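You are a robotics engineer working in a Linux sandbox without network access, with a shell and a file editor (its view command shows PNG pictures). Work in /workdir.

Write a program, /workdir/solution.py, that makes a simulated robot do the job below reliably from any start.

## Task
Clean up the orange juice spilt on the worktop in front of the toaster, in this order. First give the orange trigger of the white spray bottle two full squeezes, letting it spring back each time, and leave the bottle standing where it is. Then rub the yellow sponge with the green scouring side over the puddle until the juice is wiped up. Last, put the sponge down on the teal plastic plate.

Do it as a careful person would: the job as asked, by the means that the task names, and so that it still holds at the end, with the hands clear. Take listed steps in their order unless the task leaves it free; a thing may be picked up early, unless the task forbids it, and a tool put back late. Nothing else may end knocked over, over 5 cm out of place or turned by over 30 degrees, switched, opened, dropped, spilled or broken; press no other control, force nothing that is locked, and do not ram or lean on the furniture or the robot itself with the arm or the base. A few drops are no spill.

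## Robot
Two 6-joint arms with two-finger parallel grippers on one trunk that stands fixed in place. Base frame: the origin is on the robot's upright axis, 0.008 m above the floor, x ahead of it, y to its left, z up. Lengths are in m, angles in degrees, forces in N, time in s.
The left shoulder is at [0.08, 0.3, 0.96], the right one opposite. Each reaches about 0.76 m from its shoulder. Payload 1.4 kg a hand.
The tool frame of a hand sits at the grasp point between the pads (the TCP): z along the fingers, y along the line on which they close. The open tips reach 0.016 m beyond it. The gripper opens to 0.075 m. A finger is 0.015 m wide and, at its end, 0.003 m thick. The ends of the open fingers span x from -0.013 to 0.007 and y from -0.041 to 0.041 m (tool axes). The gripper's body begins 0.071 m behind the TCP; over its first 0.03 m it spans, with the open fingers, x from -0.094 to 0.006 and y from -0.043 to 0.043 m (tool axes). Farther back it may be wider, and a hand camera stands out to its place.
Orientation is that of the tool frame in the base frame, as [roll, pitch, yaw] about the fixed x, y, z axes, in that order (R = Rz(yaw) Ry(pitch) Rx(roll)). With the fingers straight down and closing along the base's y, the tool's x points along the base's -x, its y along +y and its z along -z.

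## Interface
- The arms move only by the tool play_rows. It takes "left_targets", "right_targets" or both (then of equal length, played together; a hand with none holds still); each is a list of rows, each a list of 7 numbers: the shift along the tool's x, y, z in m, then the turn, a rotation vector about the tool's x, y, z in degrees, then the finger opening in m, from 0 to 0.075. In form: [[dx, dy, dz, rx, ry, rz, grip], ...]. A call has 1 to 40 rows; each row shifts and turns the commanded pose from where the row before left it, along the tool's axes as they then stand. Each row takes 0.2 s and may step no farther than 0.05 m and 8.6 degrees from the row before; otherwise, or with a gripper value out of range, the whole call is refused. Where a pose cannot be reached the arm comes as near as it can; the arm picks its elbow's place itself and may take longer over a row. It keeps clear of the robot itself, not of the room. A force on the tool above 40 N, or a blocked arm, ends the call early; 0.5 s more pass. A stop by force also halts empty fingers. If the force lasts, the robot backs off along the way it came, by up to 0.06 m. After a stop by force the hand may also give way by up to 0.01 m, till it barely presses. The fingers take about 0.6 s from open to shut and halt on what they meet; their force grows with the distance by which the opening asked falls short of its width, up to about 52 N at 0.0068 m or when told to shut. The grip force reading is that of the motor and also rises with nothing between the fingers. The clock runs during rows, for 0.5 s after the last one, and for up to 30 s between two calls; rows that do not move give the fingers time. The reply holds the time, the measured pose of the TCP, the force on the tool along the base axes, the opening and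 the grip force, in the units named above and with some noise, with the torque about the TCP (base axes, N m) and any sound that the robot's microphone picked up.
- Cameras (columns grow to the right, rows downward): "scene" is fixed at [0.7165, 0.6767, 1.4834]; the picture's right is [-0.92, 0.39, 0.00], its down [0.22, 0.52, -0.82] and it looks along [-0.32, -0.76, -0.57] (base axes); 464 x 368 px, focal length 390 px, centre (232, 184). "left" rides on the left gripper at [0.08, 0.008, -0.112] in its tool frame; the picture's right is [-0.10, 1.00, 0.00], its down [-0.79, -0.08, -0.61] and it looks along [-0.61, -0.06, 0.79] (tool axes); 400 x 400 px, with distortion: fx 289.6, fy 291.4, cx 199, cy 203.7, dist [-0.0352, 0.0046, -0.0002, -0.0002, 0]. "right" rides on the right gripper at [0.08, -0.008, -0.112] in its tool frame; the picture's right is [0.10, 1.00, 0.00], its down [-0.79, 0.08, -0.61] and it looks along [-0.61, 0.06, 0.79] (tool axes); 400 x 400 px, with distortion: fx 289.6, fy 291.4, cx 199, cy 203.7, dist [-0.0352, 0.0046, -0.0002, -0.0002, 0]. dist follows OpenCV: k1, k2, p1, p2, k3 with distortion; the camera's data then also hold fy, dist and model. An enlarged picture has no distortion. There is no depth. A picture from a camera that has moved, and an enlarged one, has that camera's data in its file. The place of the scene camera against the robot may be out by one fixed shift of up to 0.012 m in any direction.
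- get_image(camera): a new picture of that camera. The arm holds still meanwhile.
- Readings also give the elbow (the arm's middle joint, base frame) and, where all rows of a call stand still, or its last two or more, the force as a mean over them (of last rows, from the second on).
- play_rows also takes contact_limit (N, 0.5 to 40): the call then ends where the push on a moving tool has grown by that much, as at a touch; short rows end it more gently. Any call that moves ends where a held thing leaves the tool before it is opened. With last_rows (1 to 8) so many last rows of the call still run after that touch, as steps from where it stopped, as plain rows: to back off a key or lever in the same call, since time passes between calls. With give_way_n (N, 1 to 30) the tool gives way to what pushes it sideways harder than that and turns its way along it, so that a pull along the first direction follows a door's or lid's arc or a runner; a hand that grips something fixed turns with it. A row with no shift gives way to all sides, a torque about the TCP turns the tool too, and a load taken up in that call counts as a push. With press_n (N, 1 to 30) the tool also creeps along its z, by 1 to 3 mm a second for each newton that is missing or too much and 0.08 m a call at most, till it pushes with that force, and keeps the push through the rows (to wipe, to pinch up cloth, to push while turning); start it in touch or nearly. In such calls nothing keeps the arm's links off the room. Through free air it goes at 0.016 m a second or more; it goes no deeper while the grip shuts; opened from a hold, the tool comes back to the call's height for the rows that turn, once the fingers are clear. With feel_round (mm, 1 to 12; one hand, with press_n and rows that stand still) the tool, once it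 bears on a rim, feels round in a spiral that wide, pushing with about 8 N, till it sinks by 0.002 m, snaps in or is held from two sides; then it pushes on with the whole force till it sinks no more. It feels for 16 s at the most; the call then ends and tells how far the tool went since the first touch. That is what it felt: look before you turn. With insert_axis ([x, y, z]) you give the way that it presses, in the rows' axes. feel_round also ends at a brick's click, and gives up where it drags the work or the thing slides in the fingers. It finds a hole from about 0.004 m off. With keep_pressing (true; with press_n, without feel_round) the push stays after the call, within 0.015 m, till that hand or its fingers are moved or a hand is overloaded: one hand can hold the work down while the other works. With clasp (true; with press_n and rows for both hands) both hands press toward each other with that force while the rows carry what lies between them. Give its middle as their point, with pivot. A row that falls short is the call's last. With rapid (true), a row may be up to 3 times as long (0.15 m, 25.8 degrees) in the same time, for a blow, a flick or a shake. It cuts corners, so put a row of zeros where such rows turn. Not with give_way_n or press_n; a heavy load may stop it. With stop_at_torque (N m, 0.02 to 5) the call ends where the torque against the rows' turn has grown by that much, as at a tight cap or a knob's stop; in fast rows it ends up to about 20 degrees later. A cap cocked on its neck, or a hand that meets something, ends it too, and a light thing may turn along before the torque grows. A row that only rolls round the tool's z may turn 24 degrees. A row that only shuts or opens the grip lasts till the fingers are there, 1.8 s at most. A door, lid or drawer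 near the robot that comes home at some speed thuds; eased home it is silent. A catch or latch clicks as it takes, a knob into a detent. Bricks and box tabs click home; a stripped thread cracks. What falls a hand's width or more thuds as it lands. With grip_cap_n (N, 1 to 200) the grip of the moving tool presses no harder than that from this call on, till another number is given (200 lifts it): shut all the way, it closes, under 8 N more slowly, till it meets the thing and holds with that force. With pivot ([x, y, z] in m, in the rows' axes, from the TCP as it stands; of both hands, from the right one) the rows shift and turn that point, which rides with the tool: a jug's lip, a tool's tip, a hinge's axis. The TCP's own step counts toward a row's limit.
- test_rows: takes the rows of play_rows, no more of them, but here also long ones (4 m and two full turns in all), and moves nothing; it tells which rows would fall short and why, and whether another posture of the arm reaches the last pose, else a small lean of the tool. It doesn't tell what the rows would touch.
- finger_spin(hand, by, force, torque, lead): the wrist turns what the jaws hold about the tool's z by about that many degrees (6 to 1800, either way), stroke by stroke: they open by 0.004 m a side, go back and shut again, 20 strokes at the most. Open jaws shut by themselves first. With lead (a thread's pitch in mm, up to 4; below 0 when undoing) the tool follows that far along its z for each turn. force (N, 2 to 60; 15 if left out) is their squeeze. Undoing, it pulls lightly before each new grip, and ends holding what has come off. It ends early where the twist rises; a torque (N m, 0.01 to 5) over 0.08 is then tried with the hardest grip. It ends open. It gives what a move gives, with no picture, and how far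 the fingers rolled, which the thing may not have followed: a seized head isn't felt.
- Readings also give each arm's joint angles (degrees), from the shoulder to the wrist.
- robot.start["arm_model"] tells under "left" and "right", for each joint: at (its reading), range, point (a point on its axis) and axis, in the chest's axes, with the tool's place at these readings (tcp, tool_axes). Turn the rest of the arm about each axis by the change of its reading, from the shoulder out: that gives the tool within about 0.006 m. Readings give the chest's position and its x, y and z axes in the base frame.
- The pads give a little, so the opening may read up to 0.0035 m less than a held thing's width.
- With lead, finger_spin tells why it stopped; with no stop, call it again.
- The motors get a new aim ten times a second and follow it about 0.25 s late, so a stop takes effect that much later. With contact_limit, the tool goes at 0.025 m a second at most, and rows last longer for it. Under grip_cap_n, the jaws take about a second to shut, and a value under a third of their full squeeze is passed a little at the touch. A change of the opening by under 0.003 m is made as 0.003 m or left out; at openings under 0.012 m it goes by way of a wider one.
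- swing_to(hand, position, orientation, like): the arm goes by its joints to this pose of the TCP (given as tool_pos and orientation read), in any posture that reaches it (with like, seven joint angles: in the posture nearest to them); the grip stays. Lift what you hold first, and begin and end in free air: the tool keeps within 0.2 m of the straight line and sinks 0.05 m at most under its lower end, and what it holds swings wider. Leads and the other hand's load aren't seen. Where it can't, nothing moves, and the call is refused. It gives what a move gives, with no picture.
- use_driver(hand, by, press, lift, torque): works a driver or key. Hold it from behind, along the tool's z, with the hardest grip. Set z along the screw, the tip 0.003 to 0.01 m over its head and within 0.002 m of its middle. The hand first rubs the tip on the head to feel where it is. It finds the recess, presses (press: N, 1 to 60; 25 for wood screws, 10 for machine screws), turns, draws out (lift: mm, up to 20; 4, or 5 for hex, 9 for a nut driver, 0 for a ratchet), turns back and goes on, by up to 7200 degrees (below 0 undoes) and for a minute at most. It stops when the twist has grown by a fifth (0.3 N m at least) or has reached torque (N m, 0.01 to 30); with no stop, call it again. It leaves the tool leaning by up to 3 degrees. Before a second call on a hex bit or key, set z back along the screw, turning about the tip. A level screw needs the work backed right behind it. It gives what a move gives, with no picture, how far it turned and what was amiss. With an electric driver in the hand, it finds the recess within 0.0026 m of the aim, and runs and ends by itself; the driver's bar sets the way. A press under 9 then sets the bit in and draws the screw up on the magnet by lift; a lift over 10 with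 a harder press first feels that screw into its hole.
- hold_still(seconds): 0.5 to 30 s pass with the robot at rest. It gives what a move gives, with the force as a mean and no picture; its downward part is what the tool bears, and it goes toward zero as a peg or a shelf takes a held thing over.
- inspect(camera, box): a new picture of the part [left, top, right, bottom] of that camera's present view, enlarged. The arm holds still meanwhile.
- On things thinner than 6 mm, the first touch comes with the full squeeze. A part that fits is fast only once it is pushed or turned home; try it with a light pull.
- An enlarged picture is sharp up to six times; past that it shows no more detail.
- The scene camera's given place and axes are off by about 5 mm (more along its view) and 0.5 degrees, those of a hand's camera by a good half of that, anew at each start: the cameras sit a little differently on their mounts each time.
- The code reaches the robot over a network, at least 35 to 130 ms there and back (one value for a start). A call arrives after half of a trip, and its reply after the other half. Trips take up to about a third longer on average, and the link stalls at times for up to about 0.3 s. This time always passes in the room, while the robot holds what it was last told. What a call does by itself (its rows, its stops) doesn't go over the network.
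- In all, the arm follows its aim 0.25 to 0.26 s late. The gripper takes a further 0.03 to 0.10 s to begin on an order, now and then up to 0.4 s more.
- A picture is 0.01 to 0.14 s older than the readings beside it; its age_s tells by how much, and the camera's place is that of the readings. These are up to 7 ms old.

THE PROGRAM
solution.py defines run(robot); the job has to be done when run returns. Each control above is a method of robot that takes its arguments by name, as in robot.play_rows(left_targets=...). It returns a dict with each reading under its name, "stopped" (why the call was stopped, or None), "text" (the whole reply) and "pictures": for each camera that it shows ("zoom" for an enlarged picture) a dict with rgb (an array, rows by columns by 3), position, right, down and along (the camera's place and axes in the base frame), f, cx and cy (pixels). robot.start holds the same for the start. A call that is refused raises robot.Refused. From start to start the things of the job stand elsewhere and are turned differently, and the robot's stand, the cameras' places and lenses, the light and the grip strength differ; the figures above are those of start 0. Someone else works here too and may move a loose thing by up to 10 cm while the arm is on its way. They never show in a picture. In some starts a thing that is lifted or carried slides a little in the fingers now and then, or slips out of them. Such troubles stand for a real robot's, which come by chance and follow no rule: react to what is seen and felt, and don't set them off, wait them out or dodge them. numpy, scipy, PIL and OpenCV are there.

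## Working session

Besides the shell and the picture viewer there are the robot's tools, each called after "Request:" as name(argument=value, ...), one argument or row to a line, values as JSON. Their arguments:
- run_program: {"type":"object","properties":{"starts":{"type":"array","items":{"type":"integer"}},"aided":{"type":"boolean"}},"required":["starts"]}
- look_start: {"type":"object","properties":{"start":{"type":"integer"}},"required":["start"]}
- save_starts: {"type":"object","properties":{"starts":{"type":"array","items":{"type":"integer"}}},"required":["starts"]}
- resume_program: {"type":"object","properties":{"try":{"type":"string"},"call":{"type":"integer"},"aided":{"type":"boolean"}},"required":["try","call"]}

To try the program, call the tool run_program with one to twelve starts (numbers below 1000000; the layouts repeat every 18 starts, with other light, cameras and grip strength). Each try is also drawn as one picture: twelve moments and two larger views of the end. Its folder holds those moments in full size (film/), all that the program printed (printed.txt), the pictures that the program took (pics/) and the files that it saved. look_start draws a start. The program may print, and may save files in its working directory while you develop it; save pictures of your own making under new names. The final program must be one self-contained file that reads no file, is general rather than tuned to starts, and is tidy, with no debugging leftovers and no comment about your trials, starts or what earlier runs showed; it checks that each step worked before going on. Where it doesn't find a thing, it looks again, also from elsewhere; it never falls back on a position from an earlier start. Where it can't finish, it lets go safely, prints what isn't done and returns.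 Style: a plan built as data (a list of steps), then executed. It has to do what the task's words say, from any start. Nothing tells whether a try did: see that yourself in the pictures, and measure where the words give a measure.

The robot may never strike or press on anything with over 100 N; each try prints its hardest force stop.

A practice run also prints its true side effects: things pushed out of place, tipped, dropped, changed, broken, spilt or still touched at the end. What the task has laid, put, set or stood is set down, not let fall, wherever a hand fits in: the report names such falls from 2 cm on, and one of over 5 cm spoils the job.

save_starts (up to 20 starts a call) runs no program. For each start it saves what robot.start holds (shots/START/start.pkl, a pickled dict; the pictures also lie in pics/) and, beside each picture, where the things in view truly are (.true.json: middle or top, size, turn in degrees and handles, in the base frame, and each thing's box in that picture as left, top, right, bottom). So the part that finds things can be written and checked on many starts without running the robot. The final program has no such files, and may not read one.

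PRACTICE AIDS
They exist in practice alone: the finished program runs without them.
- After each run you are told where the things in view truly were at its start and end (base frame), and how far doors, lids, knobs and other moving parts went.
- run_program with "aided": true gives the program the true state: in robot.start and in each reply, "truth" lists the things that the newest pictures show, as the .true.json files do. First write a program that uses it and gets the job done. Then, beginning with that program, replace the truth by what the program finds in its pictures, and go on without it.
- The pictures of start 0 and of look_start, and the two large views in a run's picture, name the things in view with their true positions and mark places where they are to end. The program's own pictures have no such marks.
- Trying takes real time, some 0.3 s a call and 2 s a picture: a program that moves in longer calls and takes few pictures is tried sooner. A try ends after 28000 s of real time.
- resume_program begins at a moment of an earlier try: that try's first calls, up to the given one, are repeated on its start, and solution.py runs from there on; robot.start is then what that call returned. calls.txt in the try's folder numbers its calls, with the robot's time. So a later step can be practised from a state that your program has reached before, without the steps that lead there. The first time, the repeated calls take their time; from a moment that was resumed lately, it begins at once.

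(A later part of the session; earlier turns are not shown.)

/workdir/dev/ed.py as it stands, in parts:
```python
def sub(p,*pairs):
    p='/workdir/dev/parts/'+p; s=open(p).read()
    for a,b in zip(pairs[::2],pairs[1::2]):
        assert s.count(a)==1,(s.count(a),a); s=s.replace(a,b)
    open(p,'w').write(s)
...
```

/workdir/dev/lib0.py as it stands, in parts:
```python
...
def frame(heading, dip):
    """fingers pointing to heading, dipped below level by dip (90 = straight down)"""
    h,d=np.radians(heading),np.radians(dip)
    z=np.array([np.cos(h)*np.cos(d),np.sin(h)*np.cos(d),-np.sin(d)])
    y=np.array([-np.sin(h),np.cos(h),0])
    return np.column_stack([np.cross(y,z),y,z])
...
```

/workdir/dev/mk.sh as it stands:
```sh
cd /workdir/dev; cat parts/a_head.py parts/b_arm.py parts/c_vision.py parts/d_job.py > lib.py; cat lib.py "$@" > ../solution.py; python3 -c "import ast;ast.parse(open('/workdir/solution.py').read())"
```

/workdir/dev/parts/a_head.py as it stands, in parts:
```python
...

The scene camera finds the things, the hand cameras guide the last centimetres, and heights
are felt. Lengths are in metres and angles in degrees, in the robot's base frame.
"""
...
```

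```bash
cd /workdir/dev; cat parts/c_vision.py
```

```text
# ---------------------------------------------------------------- pictures

def grown(mask, pixels):
    size = 2 * int(round(pixels)) + 1
    disc = cv2.getStructuringElement(cv2.MORPH_ELLIPSE, (size, size))
    return cv2.dilate(mask.astype(np.uint8), disc) > 0


def closed(mask, pixels):
    return ~grown(~grown(mask, pixels), pixels)


def opened(mask, pixels):
    square = np.ones((pixels, pixels), bool)
    return binary_opening(mask, square)


def joined(mask, seeds):
    """Those connected parts of a mask that hold a seed."""
    labels = cv2.connectedComponents(mask.astype(np.uint8))[1]
    return np.isin(labels, labels[mask & seeds])


def peak(values, pixels):
    return cv2.dilate(values, np.ones((2 * pixels + 1,) * 2, np.uint8))


def blobs(mask):
    """(area, middle, mask) of each connected part, the largest first."""
    count, labels, stats, middles = cv2.connectedComponentsWithStats(mask.astype(np.uint8))
    areas = stats[:, cv2.CC_STAT_AREA]
    order = sorted(range(1, count), key=lambda i: -areas[i])[:40]
    return [(areas[i], middles[i], labels == i) for i in order if areas[i] >= 6]


class View:
    """A picture without distortion and colour cast, and the camera that took it."""

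    def __init__(self, picture, cast=None):
        rgb, self.f = picture["rgb"], picture["f"]
        self.centre = np.array([picture["cx"], picture["cy"]])
        self.origin = np.array(picture["position"], float)
        self.axes = np.column_stack([picture["right"], picture["down"], picture["along"]])
        if "dist" in picture:
            ideal, real = (np.array([[self.f, 0, self.centre[0]], [0, fy, self.centre[1]], [0, 0, 1]])
                           for fy in (self.f, picture.get("fy", self.f)))
            rgb = cv2.undistort(rgb, real, np.array(picture["dist"], float), None, ideal)
        smooth = cv2.GaussianBlur(rgb.astype(np.float32), (0, 0), 0.9)
        self.logs = np.log(smooth + 8)
        self.light = smooth.mean(axis=2)
        red, blue = (self.logs[..., channel] - self.logs[..., 1] for channel in (0, 2))
        if cast is None:
            plain = (self.light >= np.median(self.light)) & (np.hypot(red, blue) < 0.3)
            cast = (np.median(red[plain]), np.median(blue[plain])) if plain.any() else (0, 0)
        self.cast, self.red, self.blue = cast, red - cast[0], blue - cast[1]
        self.hidden = np.ones(self.light.shape, bool)
        self.hidden[2:-2, 2:-2] = False

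    def depth(self, points):
        return (points - self.origin) @ self.axes[:, 2]

    def project(self, points):
        local = (points - self.origin) @ self.axes
        return self.centre + self.f * local[..., :2] / np.maximum(local[..., 2:], 0.005)

    def ray(self, pixels):
        return (pixels - self.centre) / self.f @ self.axes[:, :2].T + self.axes[:, 2]

    def on_level(self, pixels, height):
        rays = self.ray(np.asarray(pixels, float))
        return self.origin + rays * (height - self.origin[2]) / rays[..., 2:]

    def scale(self, point):
        """Pixels per metre at a point."""
        return self.f / max(self.depth(point), 0.02)

    def box(self, point, radius):
        """The part of the picture that shows all within a radius of a point."""
        size = np.array(self.light.shape[::-1])
        half = np.clip(radius * self.scale(point) * size / size[1], size / 12, size / 2)
        middle = np.clip(self.project(point), half, size - half)
        return [int(edge) for edge in (*(middle - half), *(middle + half))]

    def silhouette(self, parts):
        """Mask of convex parts, each given by its corner points."""
        mask = np.zeros(self.light.shape, np.uint8)
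        for part in parts:
            pixels = np.clip(self.project(part), -5000, 5000).round().astype(np.int32)
            cv2.fillConvexPoly(mask, cv2.convexHull(pixels), 1)
        return mask > 0

    def behind(self, middles, radii, point):
        """Mask of those balls that are nearer than a point."""
        mask = np.zeros(self.light.shape, np.uint8)
        for middle, radius in zip(middles, radii):
            if 0.05 < self.depth(middle) < self.depth(point):
                cv2.circle(mask, [int(value) for value in self.project(middle)], int(radius * self.scale(middle)), 1, -1)
        return mask > 0

    def coloured(self, colour):
        """Mask of a colour, with its rim where the colour has half its strength."""
        red, blue = self.red, self.blue
        r, g, b = (np.exp(self.logs[..., 1] + tint) for tint in (red, 0, blue))
        teal = (red < -0.2) & (blue > 0.36 * red) & (blue < 0.2) & (self.light > 50)
        greenish = (red < -0.1) & (blue < -0.15 * red) & (blue > 3.5 * red)
        paleness = self.light / np.median(self.light[teal]) if teal.sum() > 300 else 0.55
        green = greenish & (blue < (0.85 * paleness - 0.12) * red)
        if colour == "orange":
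            sure, strength = (red > 0.2) & (red - blue > 0.42) & (red > 0.55 * peak(red, 12)), r - (g + b) / 2
        elif colour == "yellow":
            sure, strength = (red >= -0.2) & (blue < -0.22) & (red < -0.5 * blue), np.minimum(r, g) - b
        elif colour == "teal":
            sure, strength = (teal | greenish & (red < -0.2)) & ~green, g - r
        elif colour == "green":
            sure, strength = joined(opened(green, 3), (red < -0.17) & (blue < -0.17)), g - np.maximum(r, b)
        elif colour == "dark green":
            sure, strength = opened(green & (paleness < 0.53), 7), (g - np.maximum(r, b)) * green
        else:
            sure, strength = joined(opened(greenish, 3), (red < -0.17) & (red + blue < -0.34)), g - r
        sure = opened(sure, 2)
        rim = grown(sure, 2) & (strength > 0.47 * peak(strength * sure, 4))
        return closed(rim | ~grown(~sure, 4), 1) & ~self.hidden

    def outline(self, mask, count=150):
        """Evenly spread points of a mask's rim, without those where something hides it."""
        rims = cv2.findContours(mask.astype(np.uint8), cv2.RETR_EXTERNAL, cv2.CHAIN_APPROX_NONE)[0]
        points = np.vstack([np.zeros((0, 2), int)] + [rim[:, 0] for rim in rims])
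        points = points[~grown(self.hidden, 3)[points[:, 1], points[:, 0]]]
        return points[::max(1, len(points) // count)].astype(float)


# ---------------------------------------------------------------- shapes of the things

def ring(radius, height, count=32):
    return np.array([towards(360 * i / count) * radius + UP * height for i in range(count)])


def drum(radius, low, high):
    return np.vstack([ring(radius, low), ring(radius, high)])


def prism(profile, half_width):
    return np.array([[x, y, z] for x, z in profile for y in (-half_width, half_width)])


def sponge_layer(low, high, rounding=0.008):
    half = SPONGE_SIZE[:2] / 2 - rounding
    return np.vstack([ring(rounding, z, 12) + [sx * half[0], sy * half[1], 0]
                      for sx, sy, z in product((-1, 1), (-1, 1), (low, high))])


def head_covers(eye):
    """The head's white parts in front of its orange ones, as seen from eye."""
    flank = [(-0.018, 0.029), (0.012, 0.030), (0.045, 0.0395), (0.045, 0.06), (-0.018, 0.058)]
    covers = [np.array([[x, np.copysign(0.011, eye[1]), z] for x, z in flank])]
    if eye[2] < 0:
        covers.append(drum(0.0138, -0.03, 0.0015))
    return covers


Shape = namedtuple("Shape", "parts covers", defaults=[lambda eye: []])
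# The spray head's origin lies in the foot of its collar, with x along the nozzle.
TRIGGER = [prism([(0.0407, 0.0112), (0.0472, 0.0112), *end], 0.007)
           for end in ([(0.033, 0.035), (0.040, 0.0365)], [(0.040, -0.0084), (0.0447, -0.0084)])]
NOZZLE = prism(product((0.045, 0.058), (0.0422, 0.0575)), 0.0077)
SPRAY_HEAD = Shape({"orange": [drum(0.0165, 0, 0.0165), drum(0.0108, 0.015, 0.0283), NOZZLE, *TRIGGER]}, head_covers)
SPONGE = Shape({"green": [sponge_layer(0.0093, 0.0148)], "all": [sponge_layer(-0.0148, 0.0148)]})
PLATE = Shape({"teal": [np.vstack([ring(PLATE_RADIUS, PLATE_HEIGHT, 48), ring(0.065, 0.002)])]})


class Seen(namedtuple("Seen", "place axes match")):
    """The pose of a thing, and how well its shape matched the picture (0 to 1)."""

    @property
    def heading(self):
        return heading_of(self.axes[:, 0])

    def posed(self, parts):
        return [part @ self.axes.T + self.place for part in parts]

    def covers(self, shape, view):
        return self.posed(shape.covers(self.axes.T @ (view.origin - self.place)))


def rim_distance(view, points, parts):
    """Signed distance, in pixels, of picture points from the silhouette of convex parts."""
    nearest = np.full(len(points), np.inf)
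    for part in parts:
        pixels = view.project(part)
        hull = pixels[cv2.convexHull(pixels.astype(np.float32), returnPoints=False)[:, 0]]
        edges = np.roll(hull, -1, axis=0) - hull
        normals = edges[:, ::-1] * [1, -1] / (np.linalg.norm(edges, axis=1, keepdims=True) + 1e-12)
        nearest = np.minimum(nearest, (points @ normals.T - (hull * normals).sum(axis=1)).max(axis=1))
    return nearest + 0.5


def fit_shape(view, shape, masks, guess, orientations):
    """Pose in which a shape's outlines match those of the masks; None if there is none.

    The view's doubt tells how far the guess may be off in height, and the orientations in tilt.
    The fewer orientations there are to try, the more their headings are trusted.
    """
    outlines = {colour: view.outline(mask) for colour, mask in masks.items()}
    if min(len(points) for points in outlines.values()) < 15:
        return None
    tolerance = 1.0 + 0.0005 * view.scale(guess)
    first = next(iter(shape.parts))

    def posed(x, axes):
        return Seen(guess + x[:3] / 1000, turn([x[3], x[4], 0]) @ turn(UP * x[5]) @ axes, 0.0)

    def misfit(x, axes):
        seen = posed(x, axes)
        covers = seen.covers(shape, view)
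        return np.concatenate([np.maximum(rim_distance(view, outlines[colour], seen.posed(parts)),
                                          1 - rim_distance(view, outlines[colour], covers))
                               for colour, parts in shape.parts.items()]) / tolerance

    def residuals(x, axes, softness):
        errors = misfit(x, axes) / softness
        return np.r_[0.5 * np.sign(errors) * np.sqrt(np.log1p(errors ** 2)),
                     x[2] / 1000 / view.doubt[0], x[3:5] / view.doubt[1], x[5] / (4 * len(orientations) ** 2)]

    def solve(x, axes, softness, rounds):
        return least_squares(residuals, x, args=(axes, softness), method="lm", max_nfev=rounds), axes

    def rough_fit(axes):
        drawn = view.project(np.mean([part.mean(axis=0) for part in shape.parts[first]], axis=0) @ axes.T + guess)
        shift = (view.ray(outlines[first].mean(axis=0)) - view.ray(drawn)) * view.depth(guess)
        return solve(np.r_[shift * 1000, 0, 0, 0], axes, 5, 100)

    rough = sorted(map(rough_fit, orientations), key=lambda entry: entry[0].cost)[:3]
    rough.append(solve(np.zeros(6), orientations[0], 3, 100))
    fit, axes = min((solve(fit.x, axes, 1, 300) for fit, axes in rough), key=lambda entry: entry[0].cost)
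    seen = posed(fit.x, axes)
    drawn = view.silhouette(seen.posed(shape.parts[first])) & ~view.silhouette(seen.covers(shape, view)) & ~view.hidden
    filled = masks[first][drawn].mean() if drawn.any() else 0.0
    match = min(filled, np.mean(np.abs(misfit(fit.x, axes)) < 1.5))
    return seen._replace(match=match) if match > GOOD_MATCH else None


# ---------------------------------------------------------------- cameras

def take_picture(robot, camera, box):
    if box is None:
        return robot.get_image(camera=camera)["pictures"][camera]
    return robot.inspect(camera=camera, box=box)["pictures"]["zoom"]


class SceneView(View):
    """A new picture of the fixed camera."""

    doubt = (0.01, 0.5)

    def __init__(self, robot, arms, box=None, cast=None):
        super().__init__(take_picture(robot, "scene", box), cast)
        self.robot, self.arms = robot, arms

    def enlarged(self, point, radius):
        """A new, enlarged picture round a point, with the arms in front of it marked as hidden."""
        view = SceneView(self.robot, self.arms, self.box(point, radius), self.cast)
        for arm in self.arms:
            view.hidden |= view.behind(*arm.balls(arm.place, arm.axes), point)
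        return view


FINGER_OUTLINE = np.array([[-0.0439, 0.038, -0.036], [-0.0055, 0.038, 0.0154], [0.0056, 0.038, 0.0155],
                           [0.0056, 0.0402, 0.0155], [0.0082, 0.0438, -0.0148], [0.0095, 0.0486, -0.031]])
FINGER_ROOT = np.array([[-0.09, 0.038, -0.071], [0.013, 0.038, -0.071], [0.013, 0.066, -0.071]])
PALM = np.array(list(product((-0.094, 0.015), (-0.12, 0.12), (-0.062, -0.1))))
MOUNT_SHIFTS = np.array(list(product(np.arange(-7, 7.1, 0.5), np.arange(-7, 7.1, 0.5), range(-11, 12)))) / 1000


class HandView(View):
    """A new picture of a hand's camera, whose place is set right by the open fingers in it."""

    doubt = (0.03, 2.5)

    def __init__(self, arm, box=None, cast=None):
        super().__init__(take_picture(arm.robot, arm.side, box), cast)
        self.arm = arm

        def fingers(points):
            return [(points - [0, (OPEN - arm.width) / 2, 0]) * [1, side, 1] @ arm.axes.T + arm.place
                    for side in (-1, 1)]

        if box is None and arm.width > OPEN - 0.001:
            votes = sum(self.edge_votes(start, end) for finger in fingers(FINGER_OUTLINE)
                        for start, end in zip(finger, finger[1:]))
            arm.mount_votes = votes if arm.mount_votes is None else arm.mount_votes + votes
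        if arm.mount_votes is not None:
            self.origin = self.origin - self.axes @ MOUNT_SHIFTS[np.argsort(arm.mount_votes)[-8:]].mean(axis=0)
        gripper = (fingers(FINGER_OUTLINE[:5]) + fingers(np.vstack([FINGER_OUTLINE[[0, 4, 5]], FINGER_ROOT]))
                   + [PALM @ arm.axes.T + arm.place])
        self.hidden |= grown(self.silhouette(gripper), 2)

    def edge_votes(self, start, end):
        """Contrast across a straight edge, for each shift that the camera may have on its mount."""
        edge = self.project(end) - self.project(start)
        count = int(min(np.linalg.norm(edge), 25)) + 1
        points = start + (end - start) * (np.arange(count)[:, None] + 0.5) / count
        pixels = self.project(points + (MOUNT_SHIFTS @ self.axes.T)[:, None])
        sides = [cv2.remap(self.logs, (pixels + side * unit([-edge[1], edge[0]])).astype(np.float32), None,
                           cv2.INTER_LINEAR) for side in (-1, 1)]
        return np.sqrt(np.linalg.norm(sides[0] - sides[1], axis=-1)).sum(axis=1)

    def enlarged(self, point, radius):
        if radius * self.scale(point) > 105:
            return self
        return HandView(self.arm, self.box(point, radius), self.cast)


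# ---------------------------------------------------------------- finding things

GOOD_MATCH = 0.62
SPONGE_LIES = [turn(roll) for roll in ([0, 0, 0], [90, 0, 0], [-90, 0, 0], [180, 0, 0], [0, 90, 0], [0, -90, 0])]


def patches(view, mask, height, least, most):
    """(place, mask) of the blobs that, at this height, would be of that area and near the robot."""
    found = []
    for area, middle, blob in blobs(mask):
        place = view.on_level(middle, height)
        if view.depth(place) > 0 and 0.25 < np.hypot(*place[:2]) < 0.95 and least < area / view.scale(place) ** 2 < most:
            found.append((place, blob))
    return found


def fit_head(view, guess, orientations):
    scale, mask = view.scale(guess), np.zeros_like(view.hidden)
    for area, middle, blob in blobs(closed(view.coloured("orange"), 0.002 * scale)):
        if np.linalg.norm(middle - view.project(guess + UP * 0.025)) < 0.085 * scale and 2e-5 < area / scale ** 2 < 3e-3:
            mask |= blob
    mask = joined(mask, view.red > 0.6 * (view.red * mask).max())
    return fit_shape(view, SPRAY_HEAD, {"orange": mask}, guess, orientations)


def find_head(view, worktop):
    """The bottle's spray head; orange over a white neck and an orange label is tried first."""
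    orange = view.coloured("orange")

    def likeness(guess):
        label, neck, head = (view.silhouette([drum(*size) + at_height(guess, worktop)])
                             for size in ((0.035, 0.03, 0.1), (0.02, 0.13, 0.17), (0.05, 0.2, 0.26)))
        areas = [orange[part].sum() / view.scale(guess) ** 2 for part in (label, head)]
        whiteness = (view.light * ~orange)[neck].sum() / (neck.sum() + 1)
        return whiteness ** 4 * np.clip(areas, [2e-4, 0], [1e-3, 3e-4]).prod()

    guesses = [at_height(place, worktop + COLLAR_FOOT)
               for height, least, most in ((COLLAR_FOOT + 0.02, 5e-4, 0.01), (0.05, 2e-3, 0.03))
               for place, _ in patches(view, grown(orange, 4), worktop + height, least, most)]
    for guess in sorted(guesses, key=likeness, reverse=True)[:5]:
        seen = fit_head(view.enlarged(guess + UP * 0.025, 0.09), guess, [turn(UP * yaw) for yaw in range(0, 360, 30)])
        if seen:
            return seen
    return None


def find_plate(view, worktop):
    for place, _ in patches(view, view.coloured("teal"), worktop + 0.01, 0.001, 0.06)[:2]:
        near = view.enlarged(place, 0.16)
        for guess, teal in patches(near, near.coloured("teal"), worktop + 0.01, 0.001, 0.06)[:1]:
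            near.hidden |= grown(closed(near.coloured("green") | near.coloured("yellow"), 4), 1)
            seen = fit_shape(near, PLATE, {"teal": teal}, at_height(guess, worktop), [np.eye(3)])
            if seen:
                return seen
    return None


def sponge_patches(view, worktop):
    """(place, masks) of green patches with the yellow beside them.

    Daylight makes the green look teal, and shade makes the plate look green, so three masks are tried.
    """
    yellow = view.coloured("yellow")
    for colour in ("green or teal", "green", "dark green"):
        for place, green in patches(view, view.coloured(colour), worktop + 0.025, 1e-4, 0.016)[:2]:
            scale = view.scale(place)
            beside = cv2.distanceTransform((~green).astype(np.uint8), cv2.DIST_L2, 3) < 0.07 * scale
            whole = joined(closed(green | yellow & beside, 1 + 0.002 * scale) & ~view.hidden, green)
            if colour != "green or teal" or (whole & yellow).sum() > 0.03 * whole.sum():
                yield place, {"all": whole, "green": green}


def find_sponge(view, worktop):
    """The sponge, whichever face it lies on."""
    for place, _ in sponge_patches(view, worktop):
        near, fits = view.enlarged(place, 0.1), []
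        for lie, (guess, masks) in product(SPONGE_LIES, sponge_patches(near, worktop)):
            middle = near.on_level(near.project(guess), worktop + np.abs(lie[2]) @ SPONGE_SIZE / 2)
            seen = fit_shape(near, SPONGE, masks, middle, [turn(UP * yaw) @ lie for yaw in (0, 45, 90, 135)])
            if seen and seen.match > 0.88:
                return seen
            fits += [seen] if seen else []
        if fits:
            return max(fits, key=lambda seen: seen.match)
    return None


def juice_mask(view):
    """Where a picture of the worktop is more orange than most of it, apart from the sponge's yellow."""
    red, blue = (tint - np.median(tint[~view.hidden]) for tint in (view.red, view.blue))
    sponge = grown(opened((red - blue > 0.7) & (red < -0.45 * blue), 3), 6)
    return opened((red - blue > 0.15) & (red > 0.045) & (red > -0.3 * blue) & ~sponge & ~view.hidden, 3)


def find_puddle(view, worktop, head):
    """Points of the juice: an orange patch, apart from the bottle, with plain worktop all round it."""
    bottle = view.silhouette([drum(BOTTLE_RADIUS, 0, BOTTLE_HEIGHT) + head.place - UP * COLLAR_FOOT])
    tint, candidates = view.red - view.blue, []
    for place, blob in patches(view, (tint > 0.29) & (view.red > 0.13) & ~bottle & ~view.hidden, worktop, 2e-4, 0.03):
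        around = grown(blob, 0.03 * view.scale(place)) & ~grown(blob, 0.01 * view.scale(place))
        light = np.median(view.light[blob])
        plain = (tint < np.median(tint[blob]) - 0.2) & (view.light > 0.65 * light) & (view.light < 2 * light)
        if plain[around].mean() > 0.6:
            candidates.append((plain[around].mean() * np.sqrt(blob.sum()) / view.scale(place), blob))
    if not candidates:
        return None
    return view.on_level(np.argwhere(max(candidates, key=lambda entry: entry[0])[1])[:, ::-1], worktop)
```

```bash
cd /workdir/dev; cat parts/d_job.py | head -420
```

```text
# ---------------------------------------------------------------- poses of the hands

TRIGGER_GRIP = np.array([0.0155, 0.0, -0.013])      # between neck and trigger, from the collar's foot
TRIGGER_TOLERANCE = np.array([0.003, 0.0025, 0.003])
PULLED = (0.036, 0.053)                             # finger openings with the trigger pulled home
STAND_OFF = 0.1
FINGERTIP = np.array([0.0056, 0.0, 0.0155])
SPONGE_GRIP = 0.043
MARGIN = np.array([0.035, 0.04, 0.0])               # wiped round the juice: along the arm, and across
CARRY, PRESS = 0.038, 0.02                          # how far the sponge is lifted, and aimed into the worktop


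def trigger_pose(head, side, back):
    """Fingers that come from a side of the head and are that far back from closing on it."""
    axes = head.axes @ hand_axes(side, -8)
    return head.place + head.axes @ (TRIGGER_GRIP - towards(side) * back) - axes[:, 2] * 0.008, axes


def holding_pose(middle, heading, dip):
    """Fingers that hold the sponge across its width."""
    return middle - towards(heading) * 0.012 + UP * 0.008, hand_axes(heading, dip)


def touching_pose(spot, heading, dip):
    axes = hand_axes(heading, dip)
    return spot - axes @ FINGERTIP, axes


def raised(pose, up, back=0.0):
    place, axes = pose
    return place + UP * up - towards(heading_of(axes[:, 2])) * back, axes


def through(stations, speed):
    return [pose for a, b in zip(stations, stations[1:]) for pose in straight(a, b, speed)]


def lies_flat(sponge):
    return abs(sponge.axes[2, 2]) > 0.8


# ---------------------------------------------------------------- the job

class Job:
    """What is known of the worktop, and what the steps of the plan do and check."""

    def __init__(self, robot):
        self.robot = robot
        self.arms = self.wiper, self.watcher = Arm(robot, "left"), Arm(robot, "right")
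        self.sprayer = self.watcher
        self.camera = View(robot.start["pictures"]["scene"])
        self.worktop = USUAL_WORKTOP
        self.head = self.plate = self.sponge = self.puddle = self.juice = self.watched = None
        self.side = None                # the side of the head from which the fingers come
        self.dip = self.level = None    # how the sponge is held, and its middle's height on the worktop
        self.in_sight = self.sprung_back = False
        self.squeezes = 0
        for arm in self.arms:
            back = arm.place - towards(arm.bearing(arm.place)) * 0.02
            arm.way_out = at_height(back, max(back[2], self.worktop + 0.05)), arm.axes

    # ------------------------------------------------------------ getting about

    def clearance(self, middles, radii):
        """The least gap between balls and the bottle or the plate."""
        gaps = [1.0]
        for thing, radius, top in ((self.head, BOTTLE_RADIUS, BOTTLE_HEIGHT), (self.plate, PLATE_RADIUS + 0.02, PLATE_HEIGHT)):
            if thing:
                gaps.append((np.maximum(flat_distance(middles, thing.place) - radius,
                                        middles[:, 2] - self.worktop - top) - radii).min())
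        return min(gaps)

    def possible(self, arm, poses):
        return arm.reaches(poses, 3) and all(self.clearance(*hand_balls(*pose)) > 0.005 for pose in poses)

    def covered(self, arm, pose, points):
        """Share of the points that an arm in this pose hides from the scene camera."""
        middles, radii = arm.balls(*pose)
        rays, offsets = points - self.camera.origin, middles - self.camera.origin
        shares = np.clip(offsets @ rays.T / (rays ** 2).sum(axis=1), 0, 1)
        gaps = np.linalg.norm(offsets[:, None] - shares[..., None] * rays, axis=2) - radii[:, None]
        return np.clip(1 - gaps.min(axis=0) / 0.04, 0, 1).mean()

    def rest_pose(self, arm, bearing):
        return at_height(arm.base + towards(bearing) * 0.25, self.worktop + 0.19), hand_axes(bearing, 45)

    def travel(self, arm, end):
        """Go through free air: directly if that way is clear, else with the hand drawn in."""
        start = arm.aim, arm.aim_axes
        way = arm.arc(start, end)
        gaps = [self.clearance(*hand_balls(*pose)) for pose in [start] + way]
        if min(gaps) < min(0.05, gaps[0], gaps[-1]) - 0.002:
            first, last = (self.rest_pose(arm, arm.bearing(place + axes @ arm.kinematics.wrist))
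                           for place, axes in (start, end))
            way = arm.arc(start, first) + arm.arc(first, last) + arm.arc(last, end)
        if not arm.follow(way) and np.linalg.norm(arm.place - end[0]) > 0.03:
            raise Failed(f"the {arm.side} arm was held up on its way")

    def withdraw(self, arm):
        """Let go and get clear."""
        if arm is self.wiper and self.holds_sponge():
            arm.move(at_height(arm.aim, self.level), speed=0.04)
        if arm.opening < OPEN:
            arm.grip(OPEN)
        if arm.way_out:
            arm.move(*arm.way_out, speed=0.08)
            arm.way_out = None

    def park(self, arm):
        """Let go, and rest where the arm hides the least from the scene camera."""
        self.withdraw(arm)
        middle = self.camera.on_level(self.camera.centre, self.worktop)
        places = [middle] + [thing.place for thing in (self.head, self.plate, self.sponge) if thing]
        points = np.vstack([place + ring(radius, 0, 8) for place in places for radius in (0.04, 0.1)])
        poses = [self.rest_pose(arm, np.copysign(bearing, arm.base[1])) for bearing in range(0, 91, 15)]
        pose = min(poses, key=lambda pose: round(self.covered(arm, pose, points), 2))
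        if np.linalg.norm(pose[0] - arm.aim) > 0.03:
            self.travel(arm, pose)

    def park_both(self):
        for arm in self.arms:
            self.park(arm)

    def hands_clear(self):
        return all(arm.width > OPEN - 0.005 and arm.place[2] > self.worktop + 0.1
                   and self.clearance(*hand_balls(arm.place, arm.axes)) > 0.02 for arm in self.arms)

    # ------------------------------------------------------------ looking

    def scene(self):
        return SceneView(self.robot, self.arms)

    def views(self):
        """Pictures from one place after another: the scene camera's, then those of the free hands."""
        yield self.scene()
        for bearing, arm in product((-20, 10, -50, 40), self.arms):
            if arm.opening == OPEN:
                self.withdraw(arm)
                self.travel(arm, self.rest_pose(arm, bearing * np.sign(arm.base[1])))
                yield self.scene()
                yield HandView(arm)

    def search(self, name, find, *known):
        for view in self.views():
            found = find(view, self.worktop, *known)
            if found is not None:
                return found
        raise Failed(f"the {name} is nowhere to be seen")

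    def survey(self):
        """Find the things, and the worktop's height from the size at which the plate shows."""
        self.plate = self.search("plate", find_plate)
        self.park_both()
        self.plate = self.search("plate", find_plate)
        self.worktop = self.plate.place[2]
        self.head = self.search("spray bottle", find_head)
        self.juice = self.puddle = self.search("juice", find_puddle, self.head)
        self.wiper, self.watcher = sorted(self.arms, key=lambda arm: flat_distance(arm.base, self.plate.place))

    def surveyed(self):
        return self.puddle is not None

    def stains(self, place):
        """Points of each orange stain round a place, as the camera of the free hand shows them."""
        arm = self.watcher
        self.travel(arm, self.rest_pose(arm, arm.bearing(self.puddle.mean(axis=0))))
        view = HandView(arm).enlarged(place, 0.1)
        return [view.on_level(np.argwhere(stain)[:, ::-1], self.worktop)
                for _, stain in patches(view, juice_mask(view), self.worktop, 1e-5, 0.01)]

    def watch_juice(self):
        """Note where the free hand's camera shows the puddle, so that it can tell later what is left."""
        middle = self.puddle.mean(axis=0)
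        near = [stain for stain in self.stains(middle) if flat_distance(stain.mean(axis=0), middle) < 0.13]
        self.watched = max(near, key=len, default=None)

    def juice_in_sight(self):
        return self.watched is not None and np.ptp(self.watched, axis=0).max() > 0.6 * np.ptp(self.puddle, axis=0).max()

    # ------------------------------------------------------------ the spray bottle

    def look_at_head(self, leeway=0.015):
        """Find the head with the hand's camera, and see whether the trigger is at rest."""
        view = HandView(self.sprayer)
        head = fit_head(view, self.head.place, [turn(UP * self.head.heading)])
        self.in_sight = head is not None and flat_distance(head.place, self.head.place) < leeway
        if not self.in_sight:
            raise Failed("the spray head is not where it was seen")
        tip = view.silhouette(head.posed(TRIGGER[1:])) & ~view.hidden
        self.head, self.sprung_back = head, view.coloured("orange")[tip].sum() > 0.5 * tip.sum()

    def reach_head(self):
        """Come from the side, with the arm that can do so best."""
        def ease(way):
            slack = min(way[0].kinematics.slack(*trigger_pose(self.head, way[1], back)) for back in (STAND_OFF, 0))
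            return min(slack, 22) - 10 * flat_distance(way[0].base, self.head.place)

        self.park(self.sprayer)
        self.head = self.search("spray bottle", find_head)
        arm, side = self.sprayer, self.side = max(product(self.arms, (-90, 90)), key=ease)
        if not arm.reaches([trigger_pose(self.head, side, back) for back in (STAND_OFF, 0)]):
            raise Failed("the trigger is out of reach")
        self.travel(arm, trigger_pose(self.head, side, STAND_OFF))
        self.look_at_head(leeway=0.06)
        arm.way_out = trigger_pose(self.head, side, STAND_OFF)
        arm.home_in(lambda: trigger_pose(self.head, side, 0.035), self.look_at_head, (0.005, 0.003, 0.007))

    def head_in_sight(self):
        return self.in_sight

    def line_up(self):
        self.sprayer.home_in(lambda: trigger_pose(self.head, self.side, 0), self.look_at_head, TRIGGER_TOLERANCE)

    def trigger_ready(self):
        return self.sprung_back and self.sprayer.is_at(trigger_pose(self.head, self.side, 0), TRIGGER_TOLERANCE + 0.001)

    def squeeze(self):
        """Close the fingers on trigger and neck till they stall, and open them again."""
        arm, clicks = self.sprayer, self.sprayer.clicks
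        self.sprung_back = False
        arm.grip(PULLED[0] - 0.006, grip_cap_n=38)
        self.squeezes += PULLED[0] < arm.width < PULLED[1] and (arm.clicks > clicks or arm.squeeze > 20)
        arm.grip(OPEN)

    def leave_bottle(self):
        self.park(self.sprayer)
        self.head = self.search("spray bottle", find_head)

    def bottle_stands(self):
        return abs(self.head.place[2] - self.worktop - COLLAR_FOOT) < 0.05 and self.head.axes[2, 2] > 0.95

    # ------------------------------------------------------------ picking up the sponge

    def steepest_dip(self):
        """The steepest hold in which the sponge still gets to the puddle's far side and the plate."""
        arm = self.wiper
        far_side = self.puddle[flat_distance(self.puddle, arm.base).argmax()]
        places = [at_height(far_side - towards(arm.bearing(far_side)) * 0.015, self.worktop + 0.015),
                  at_height(self.plate.place, self.worktop + 0.015 + CARRY)]
        return next((dip for dip in range(54, 42, -2)
                     if arm.reaches([holding_pose(place, arm.bearing(place), dip) for place in places], 3)), 42)

    def lengthwise(self, sponge):
        bearing = self.wiper.bearing(sponge.place)
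        return bearing + wrap(sponge.heading - bearing, 180)

    def dip_for(self, sponge, steepest):
        """The dip of fingers that can take and lift the sponge; None if there is none."""
        for dip in range(steepest, 41, -2) if lies_flat(sponge) else ():
            pose = holding_pose(at_height(sponge.place, self.worktop + 0.015), self.lengthwise(sponge), dip)
            if self.possible(self.wiper, [pose, raised(pose, 0.04)]):
                return dip
        return None

    def fingertips_on(self, spot, heading):
        """The steepest fingers that can touch a spot from above; None if there are none."""
        poses = (touching_pose(spot, heading, dip) for dip in range(51, 29, -3))
        return next((pose for pose in poses if self.possible(self.wiper, [pose, raised(pose, 0.015)])), None)

    def has_room(self, place, now):
        """Whether the sponge can be slid from where it is now to a place, clear of things and of the edge."""
        across = np.cross(UP, unit(self.plate.place - self.puddle.mean(axis=0)))
        outward = -across * np.sign(across @ self.plate.place)
        overhang = [(point - self.plate.place) @ outward for point in (place, now)]
        gaps = [self.clearance(at_height(point, self.worktop)[None], 0.045) for point in (place, now)]
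        return overhang[0] <= max(0.04, overhang[1]) and gaps[0] >= min(0, gaps[1])

    def slide_for(self, sponge, steepest):
        """Poses in which two fingertips press on the sponge, pull it, and turn it till it can be taken."""
        bearing = self.wiper.bearing(sponge.place)
        top = sponge.place + UP * (np.abs(sponge.axes[2]) @ SPONGE_SIZE) / 2
        if lies_flat(sponge):
            top = sponge.place + UP * SPONGE_SIZE[2] / 2
            slides = sorted(product((0, 0.04, 0.08, 0.12, 0.16), (0, -30, 30, -60, 60), range(-75, 76, 15)),
                            key=lambda slide: 500 * slide[0] + 0.1 * abs(slide[1]) + abs(slide[2]))
        else:
            veer = wrap(heading_of(sponge.axes[:, 2]) - bearing, 180)
            slides = [(0.05, veer, 0), (0.05, veer + 180, 0)]
        for pull, veer, twist in slides:
            away = towards(bearing + veer)
            outcomes = [sponge._replace(place=sponge.place - away * pull * share, axes=turn(UP * twist * share) @ sponge.axes)
                        for share in (0.65, 1.0)]
            if lies_flat(sponge) and not all(self.dip_for(outcome, steepest) for outcome in outcomes):
                continue
            if not all(self.has_room(outcome.place, sponge.place) for outcome in outcomes):
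                continue
            trail = away * (0.012 if pull and lies_flat(sponge) else 0.0)
            for heading in bearing - twist * np.array([0.5, 0.25, 0.75, 0, 1]):
                stations = [self.fingertips_on(top + trail, heading),
                            self.fingertips_on(top + trail - away * pull, heading),
                            self.fingertips_on(top + turn(UP * twist) @ trail - away * pull, heading + twist)]
                if all(stations) and self.possible(self.wiper, through(stations, 0.1)):
                    return stations
        raise Failed("the sponge is out of reach")

    def look_at_sponge(self, leeway=0.02):
        """Find the sponge with the hand's camera; any lean that it seems to have is the hand's own."""
        arm = self.wiper
        sponge = find_sponge(HandView(arm), self.worktop)
        if not sponge or flat_distance(sponge.place, self.sponge.place) > leeway:
            raise Failed("the sponge is not where it was seen")
        tips = arm.place + arm.axes @ FINGERTIP
        righting = turn(np.degrees(np.cross(sponge.axes @ sponge.axes[2].round(), UP)))
        self.sponge = sponge._replace(place=tips + righting @ (sponge.place - tips), axes=righting @ sponge.axes)

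    def slide(self, stations):
        """The soft wrist lets pressing fingers creep outward, so they are aimed that much short."""
        arm, planned = self.wiper, self.sponge.place
        arm.way_out = arm.aim, arm.aim_axes
        arm.settle(*raised(stations[0], 0.03, 0.025), tolerance=0.005, speed=0.1)
        self.look_at_sponge()
        stations = [(place + self.sponge.place - planned, axes) for place, axes in stations]
        arm.grip(0.04)
        arm.settle(*raised(stations[0], 0.01), tolerance=0.003)
        pressed = [raised(station, -0.018, 0.008) for station in stations]
        arm.follow(through([(arm.aim, arm.aim_axes), *pressed, raised(stations[-1], 0.02)], 0.04))
        arm.grip(OPEN)

    def take(self, dip):
        """The open fingers are little wider than the sponge, so they are lined up just over it."""
        arm = self.wiper

        def hold():
            return holding_pose(self.sponge.place, self.lengthwise(self.sponge), dip)

        arm.way_out = arm.aim, arm.aim_axes
        arm.home_in(lambda: raised(hold(), 0.042, 0.015), self.look_at_sponge, 0.012)
        arm.home_in(lambda: raised(hold(), 0.028), self.look_at_sponge, (0.005, 0.0016, 0.005))
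        arm.way_out = raised(hold(), 0.07, 0.035)
        arm.settle(*hold())
        if not arm.is_at(hold(), 0.008):
            raise Failed("the fingers did not get down beside the sponge")
        arm.grip(SPONGE_GRIP)
        self.dip, self.level = dip, self.sponge.place[2] + arm.place[2] - hold()[0][2]
        if self.holds_sponge():
            arm.settle(*raised((arm.place, arm.axes), 0.025), tries=1)

    def pick_up(self):
        """Take the sponge; where it lies too far away or askew for that, slide it first."""
        arm = self.wiper
        self.park(arm)
        self.plate = self.search("plate", find_plate)
        self.sponge = self.search("sponge", find_sponge)
        steepest, place = self.steepest_dip(), self.sponge.place
        for _ in range(5):
            bearing, reach = arm.bearing(place), min(flat_distance(place, arm.base) - 0.06, 0.58)
            self.travel(arm, (at_height(arm.base + towards(bearing) * reach, self.worktop + 0.12), hand_axes(bearing, 46)))
            self.look_at_sponge(leeway=0.25)
            if dip := self.dip_for(self.sponge, steepest):
                return self.take(dip)
            self.slide(self.slide_for(self.sponge, steepest))
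            place = arm.place
        raise Failed("the sponge does not come to lie where it can be taken")

    def holds_sponge(self):
        return self.wiper.opening == SPONGE_GRIP and self.wiper.squeeze > 2.0

    # ------------------------------------------------------------ wiping

    def sponge_over(self, place, lift):
        return holding_pose(at_height(place, self.level + lift), self.wiper.bearing(place), self.dip)

    def nearest_possible(self, place, lift, refuge):
        """The sponge over a place, or as little as need be from there towards a refuge."""
        for share in np.linspace(0, 1, 21):
            pose = self.sponge_over(place + (refuge - place) * share, max(lift, 0))
            if self.possible(self.wiper, [pose]):
                return raised(pose, min(lift, 0))
        raise Failed("the sponge cannot be brought where it has to go")

    def carry(self, stations, speed):
        """Take the sponge through poses. After a stop, go straight to the last one if it is still held."""
        arm = self.wiper
        for way in (stations, stations[-1:], stations[-1:]):
            arrived = arm.follow(through([(arm.aim, arm.aim_axes), *way], speed))
            arm.way_out = raised((at_height(arm.aim, self.level), arm.aim_axes), 0.09, 0.04)
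            if not self.holds_sponge():
                raise Failed("the sponge slipped out of the fingers")
            if arrived or arm.is_at(stations[-1], 0.012):
                return
        raise Failed("the arm was held up with the sponge")

    def wipe(self):
        """Rub to and fro over the juice and a margin round it, then look what is left."""
        middle = self.juice.mean(axis=0)
        frame = turn(UP * self.wiper.bearing(middle))
        refuge = middle - frame[:, 0] * 0.06
        along, across, _ = np.maximum(np.abs((self.juice - middle) @ frame).max(axis=0) + MARGIN - SPONGE_SIZE / 2, 0.025)
        corners = [middle + frame @ [lane * along, side * across, 0]
                   for lane, side in ((-1, 1), (-1, -1), (0, -1), (0, 1), (1, 1), (1, -1))]
        strokes = [self.nearest_possible(corner, -PRESS, refuge) for corner in corners + corners[-2::-1]]
        above = self.nearest_possible(corners[0], 0.025, refuge)
        aside = self.puddle.mean(axis=0) + unit(self.plate.place - self.puddle.mean(axis=0)) * 0.16
        self.carry([above], 0.1)
        self.carry(strokes * 2 + [above], 0.07)
        self.carry([raised(above, CARRY - 0.025), self.nearest_possible(aside, CARRY, self.wiper.base)], 0.1)
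        was = self.watched.mean(axis=0)
        extent = flat_distance(self.watched, was).max() + 0.015
        left = [stain for stain in self.stains(was) if flat_distance(stain.mean(axis=0), was) < extent]
        self.juice = np.vstack([np.zeros((0, 3))] + left) + self.puddle.mean(axis=0) - was

    def wiped_up(self):
        return len(self.juice) == 0

    # ------------------------------------------------------------ putting the sponge away

    def put_on_plate(self):
        arm = self.wiper
        self.plate = find_plate(self.scene(), self.worktop) or self.plate
        for _ in range(4):
            aimed = self.plate.place
            self.carry([self.nearest_possible(aimed, CARRY, arm.base)], 0.1)
            self.plate = find_plate(HandView(arm), self.level - SPONGE_SIZE[2] / 2) or self.search("plate", find_plate)
            if flat_distance(self.plate.place, aimed) < 0.02:
                break
        above = self.nearest_possible(self.plate.place, CARRY, arm.base)
        self.carry([above, raised(above, -CARRY - 0.006, 0.005)], 0.04)
        arm.grip(OPEN)
        self.park(arm)
        self.sponge = self.search("sponge", find_sponge)
```

```bash
cd /workdir/dev; cat parts/d_job.py | tail -n +421; cat dbg.py; cat st.py
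```

```text
        self.plate = self.search("plate", find_plate)

    def sponge_on_plate(self):
        return flat_distance(self.sponge.place, self.plate.place) < 0.035 and lies_flat(self.sponge)


# ---------------------------------------------------------------- the plan

Step = namedtuple("Step", "goal act check tries needs", defaults=[3, None])

BY_THE_HEAD = Step("bring a hand to the spray head", Job.reach_head, Job.head_in_sight, 5)
AT_TRIGGER = Step("put the fingers round the trigger", Job.line_up, Job.trigger_ready, 4, needs=BY_THE_HEAD)
SPRING_BACK = Step("let the trigger spring back", Job.line_up, lambda job: job.sprung_back, needs=BY_THE_HEAD)
SPONGE_IN_HAND = Step("pick up the sponge", Job.pick_up, Job.holds_sponge, 5)
PLAN = [
    Step("raise the hands out of the way", Job.park_both, Job.hands_clear),
    Step("find the plate, the spray bottle and the juice", Job.survey, Job.surveyed, 2),
    BY_THE_HEAD,
    AT_TRIGGER,
    Step("give the trigger its first squeeze", Job.squeeze, lambda job: job.squeezes >= 1, needs=AT_TRIGGER),
    SPRING_BACK,
    Step("give the trigger its second squeeze", Job.squeeze, lambda job: job.squeezes >= 2, needs=AT_TRIGGER),
    SPRING_BACK,
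    Step("leave the bottle standing", Job.leave_bottle, Job.bottle_stands),
    Step("get the juice into a hand camera's view", Job.watch_juice, Job.juice_in_sight),
    SPONGE_IN_HAND,
    Step("wipe up the juice", Job.wipe, Job.wiped_up, 6, needs=SPONGE_IN_HAND),
    Step("put the sponge down on the plate", Job.put_on_plate, Job.sponge_on_plate, 5, needs=SPONGE_IN_HAND),
    Step("take the hands clear", Job.park_both, Job.hands_clear),
]


def execute(step, job):
    """Try a step till its check holds; what it needs is done again if that has come undone."""
    for _ in range(step.tries):
        if step.needs and not step.needs.check(job):
            execute(step.needs, job)
        try:
            step.act(job)
            if step.check(job):
                return
            trouble = "its check did not hold"
        except (Failed, job.robot.Refused) as error:
            trouble = str(error)
        print(f"{step.goal}: {trouble}")
    raise Failed(f"could not {step.goal}")


def run(robot):
    job = Job(robot)
    for number, step in enumerate(PLAN):
        try:
            execute(step, job)
        except Failed as error:
            for arm in job.arms:
                with suppress(Failed, robot.Refused):
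                    job.park(arm)
            print(f"Stopped: {error}. Not done:", "; ".join(left.goal for left in PLAN[number:]))
            return
    print("Done: sprayed twice, wiped up the juice and put the sponge on the plate.")


import pickle as _pk, time as _tm
np.set_printoptions(suppress=True,linewidth=220,precision=4)
class Spy:
    def __init__(s,r): s._r=r; s.start=r.start; s.Refused=r.Refused; s.log=[('start',{},r.start)]; s.txt=[]
    def __getattr__(s,n):
        def f(**k):
            r=getattr(s._r,n)(**k); s.log.append((n,k,r))
            if n=='play_rows':
                sd='left' if 'left_targets' in k else 'right'
                ex=[l for l in r['text'].split('\n') if not l.startswith(('time','left_','right_','chest')) and 'joints allow' not in l]
                s.say(f"#{len(s.log)-1} t={r['time']} {sd[0]} n={len(k[sd+'_targets'])}",r[sd+'_tool_pos'],'F',r[sd+'_force'],'w',r[sd+'_gripper_width'],r[sd+'_grasp_force'],'q',[round(x) for x in r[sd+'_joint angles']],{a:b for a,b in k.items() if 'targets' not in a} or '',r['stopped'] or '',ex or '')
            else: s.say(f"#{len(s.log)-1}",n,*k.values())
            return r
        return f
    def say(s,*a): s.txt.append(' '.join(str(x) for x in a))
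    def close(s):
        open('trace.txt','w').write('\n'.join(s.txt)+'\n'); _pk.dump(s.log,open('log.pkl','wb'))
def thing(r,name):
    return next((t for t in r.get('truth') or [] if t['name'].endswith(name)),None)
_fit=fit_shape
def fit_shape(view,shape,masks,guess,ors):
    global GOOD_MATCH
    g=GOOD_MATCH; GOOD_MATCH=-1; t0=_tm.process_time(); f=_fit(view,shape,masks,guess,ors); GOOD_MATCH=g
    nm={'orange':'spray bottle','teal':'plate'}.get(next(iter(shape.parts)),'sponge'); t=thing(_spy.log[-1][2],nm) or {}
    ex=''
    if f and nm=='spray bottle' and isinstance(view,HandView):
        a=_job.sprayer; ex='pad '+str((f.axes.T@(a.place+a.axes[:,2]*.008-f.place)*1e3).round(1))
    if f: say('   > fit',nm,type(view).__name__[0],f.place,'yaw',round(f.heading,1),'up',f.axes[:,2].round(2),'m',round(f.match,2),ex,f'{_tm.process_time()-t0:.1f}s','|',t.get('centre',''),t.get('yaw',''),t.get('tilt',''))
    else: say('   > fit',nm,None)
    return f if f and f.match>g else None
_ex=execute
def execute(step,job):
    global _job
    _job=job; say('==',step.goal); return _ex(step,job)
_print=print
def print(*a): _print(*a); say('!!',*a)
_run=run
def run(robot):
    global say,_spy
    _spy=spy=Spy(robot); say=spy.say
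    try: _run(spy)
    finally: spy.close()
_js=Job.stains
def _js2(self,e):
    r=_js(self,e); say('   > stains',[(len(x),x.mean(0)[:2].round(3).tolist(),np.ptp(x,axis=0)[:2].round(3).tolist()) for x in r[:4]],'expected',e); return r
Job.stains=_js2
_ls=Job.look_at_sponge
def _ls2(self,*a,**k):
    _ls(self,*a,**k); a=self.wiper; say('     tips',(turn(UP*self.lengthwise(self.sponge)).T@(a.place+a.axes@FINGERTIP-self.sponge.place)*1e3).round(1),self.sponge.place)
Job.look_at_sponge=_ls2
import re,sys,glob,pickle,numpy as np
for pat in sys.argv[1:]:
  for run in sorted(glob.glob(f'/workdir/runs/{pat}*')):
    T=open(run+'/trace.txt').read().split('\n'); o=[]; pad=tips=None; best={}; pic=None; fmax=0
    for l in T:
        if m:=re.search(r'pad (\[.*?\])',l): pad=re.sub(r'\s+',' ',m[1])
        if m:=re.search(r'tips (\[.*?\])',l): tips=re.sub(r'\s+',' ',m[1])
        if m:=re.match(r'#(\d+) (get_image|inspect)',l): pic=m[1]
        if m:=re.match(r'   > fit (\w+).* ([SH]) \[.* m (\S+)',l): k=(pic,m[1][:3]+m[2]); best[k]=max(best.get(k,0),float(m[3]))
        if m:=re.search(r' F \[(.*?)\]',l): fmax=max(fmax,np.linalg.norm(eval(m[1])))
        if 'grip_cap' in l: m=re.search(r' ([lr]) n=.* w (\S+) (\S+)',l); o.append(f"SQ{m[1]}{pad} {m[2]} {m[3]}{'c' if 'click' in l else '-'}")
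        elif 'heard' in l: o.append('HEARD'+l.split()[0]+re.search(r"heard: ([^']*)",l)[1])
        if l.startswith('== wipe'): o.append('tips'+str(tips))
        if 'stopped in' in l: o.append('STOP'+l.split()[0]+re.search(r'hand\): (.{20})',l)[1])
        if 'out of reach' in l: o.append('OOR'+l.split()[0])
        if l.startswith('!!') and 'Done' not in l: o.append(l)
        if m:=re.match(r'   > stains (.*) expected \[(.*)\]',l):
            e=np.array([float(x) for x in m[2].split()])[:2]; o.append('st'+str([(n,int(1e3*np.linalg.norm(p-e))) for n,p,_ in eval(m[1])][:3]).replace(' ',''))
    print(run[14:],*o,'F%.0f'%fmax,[f'{k[1]}{k[0]}:{v}' for k,v in best.items() if v<.8] or '')
    L=pickle.load(open(run+'/log.pkl','rb')); last={}
    for i,(n,k,r) in enumerate(L):
        for t in r.get('truth') or []:
            if 'centre' in t and r.get('pictures'):
                p=np.array(t['centre']); q=last.get(t['name'])
                if q is not None and np.linalg.norm(p-q[0])>.012 and (t['name']!='sponge' or not any(x[0]=='play_rows' and x[2]['left_tool_pos'][2]<.97 and x[2]['time']>5 for x in L[q[1]:i])): print('    MOVED',t['name'],q[1],i,q[0],p)
                last[t['name']]=p,i
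```

```bash
cd /workdir/dev; python3 - <<'E'
from ed import *
sub('parts/a_head.py','''The scene camera finds the things, the hand cameras guide the last centimetres, and heights
are felt. Lengths are in metres and angles in degrees, in the robot's base frame.''','''The scene camera finds the things and the worktop's height, and the hand cameras guide the last
centimetres. Lengths are in metres and angles in degrees, in the robot's base frame.''')
E
sh mk.sh dbg.py; head -5 ../solution.py; cat ed.py
```

```text
"""Spray twice, wipe up the juice with the sponge, and put the sponge on the plate.

The scene camera finds the things, the hand cameras guide the last centimetres, and heights
are felt. Lengths are in metres and angles in degrees, in the robot's base frame.
"""
def sub(p,*pairs):
    p='/workdir/dev/parts/'+p; s=open(p).read()
    for a,b in zip(pairs[::2],pairs[1::2]):
        assert s.count(a)==1,(s.count(a),a); s=s.replace(a,b)
    open(p,'w').write(s)
def block(p,a,b,new):
    p='/workdir/dev/parts/'+p; s=open(p).read(); i=s.index(a); j=s.index(b,i) if b else len(s); open(p,'w').write(s[:i]+new+s[j:])Traceback (most recent call last):
  File "<stdin>", line 2, in <module>
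  File "/workdir/dev/ed.py", line 2, in sub
    p='/workdir/dev/parts/'+p; s=open(p).read()
                                 ~~~~^^^
FileNotFoundError: [Errno 2] No such file or directory: '/workdir/dev/parts/parts/a_head.py'
```

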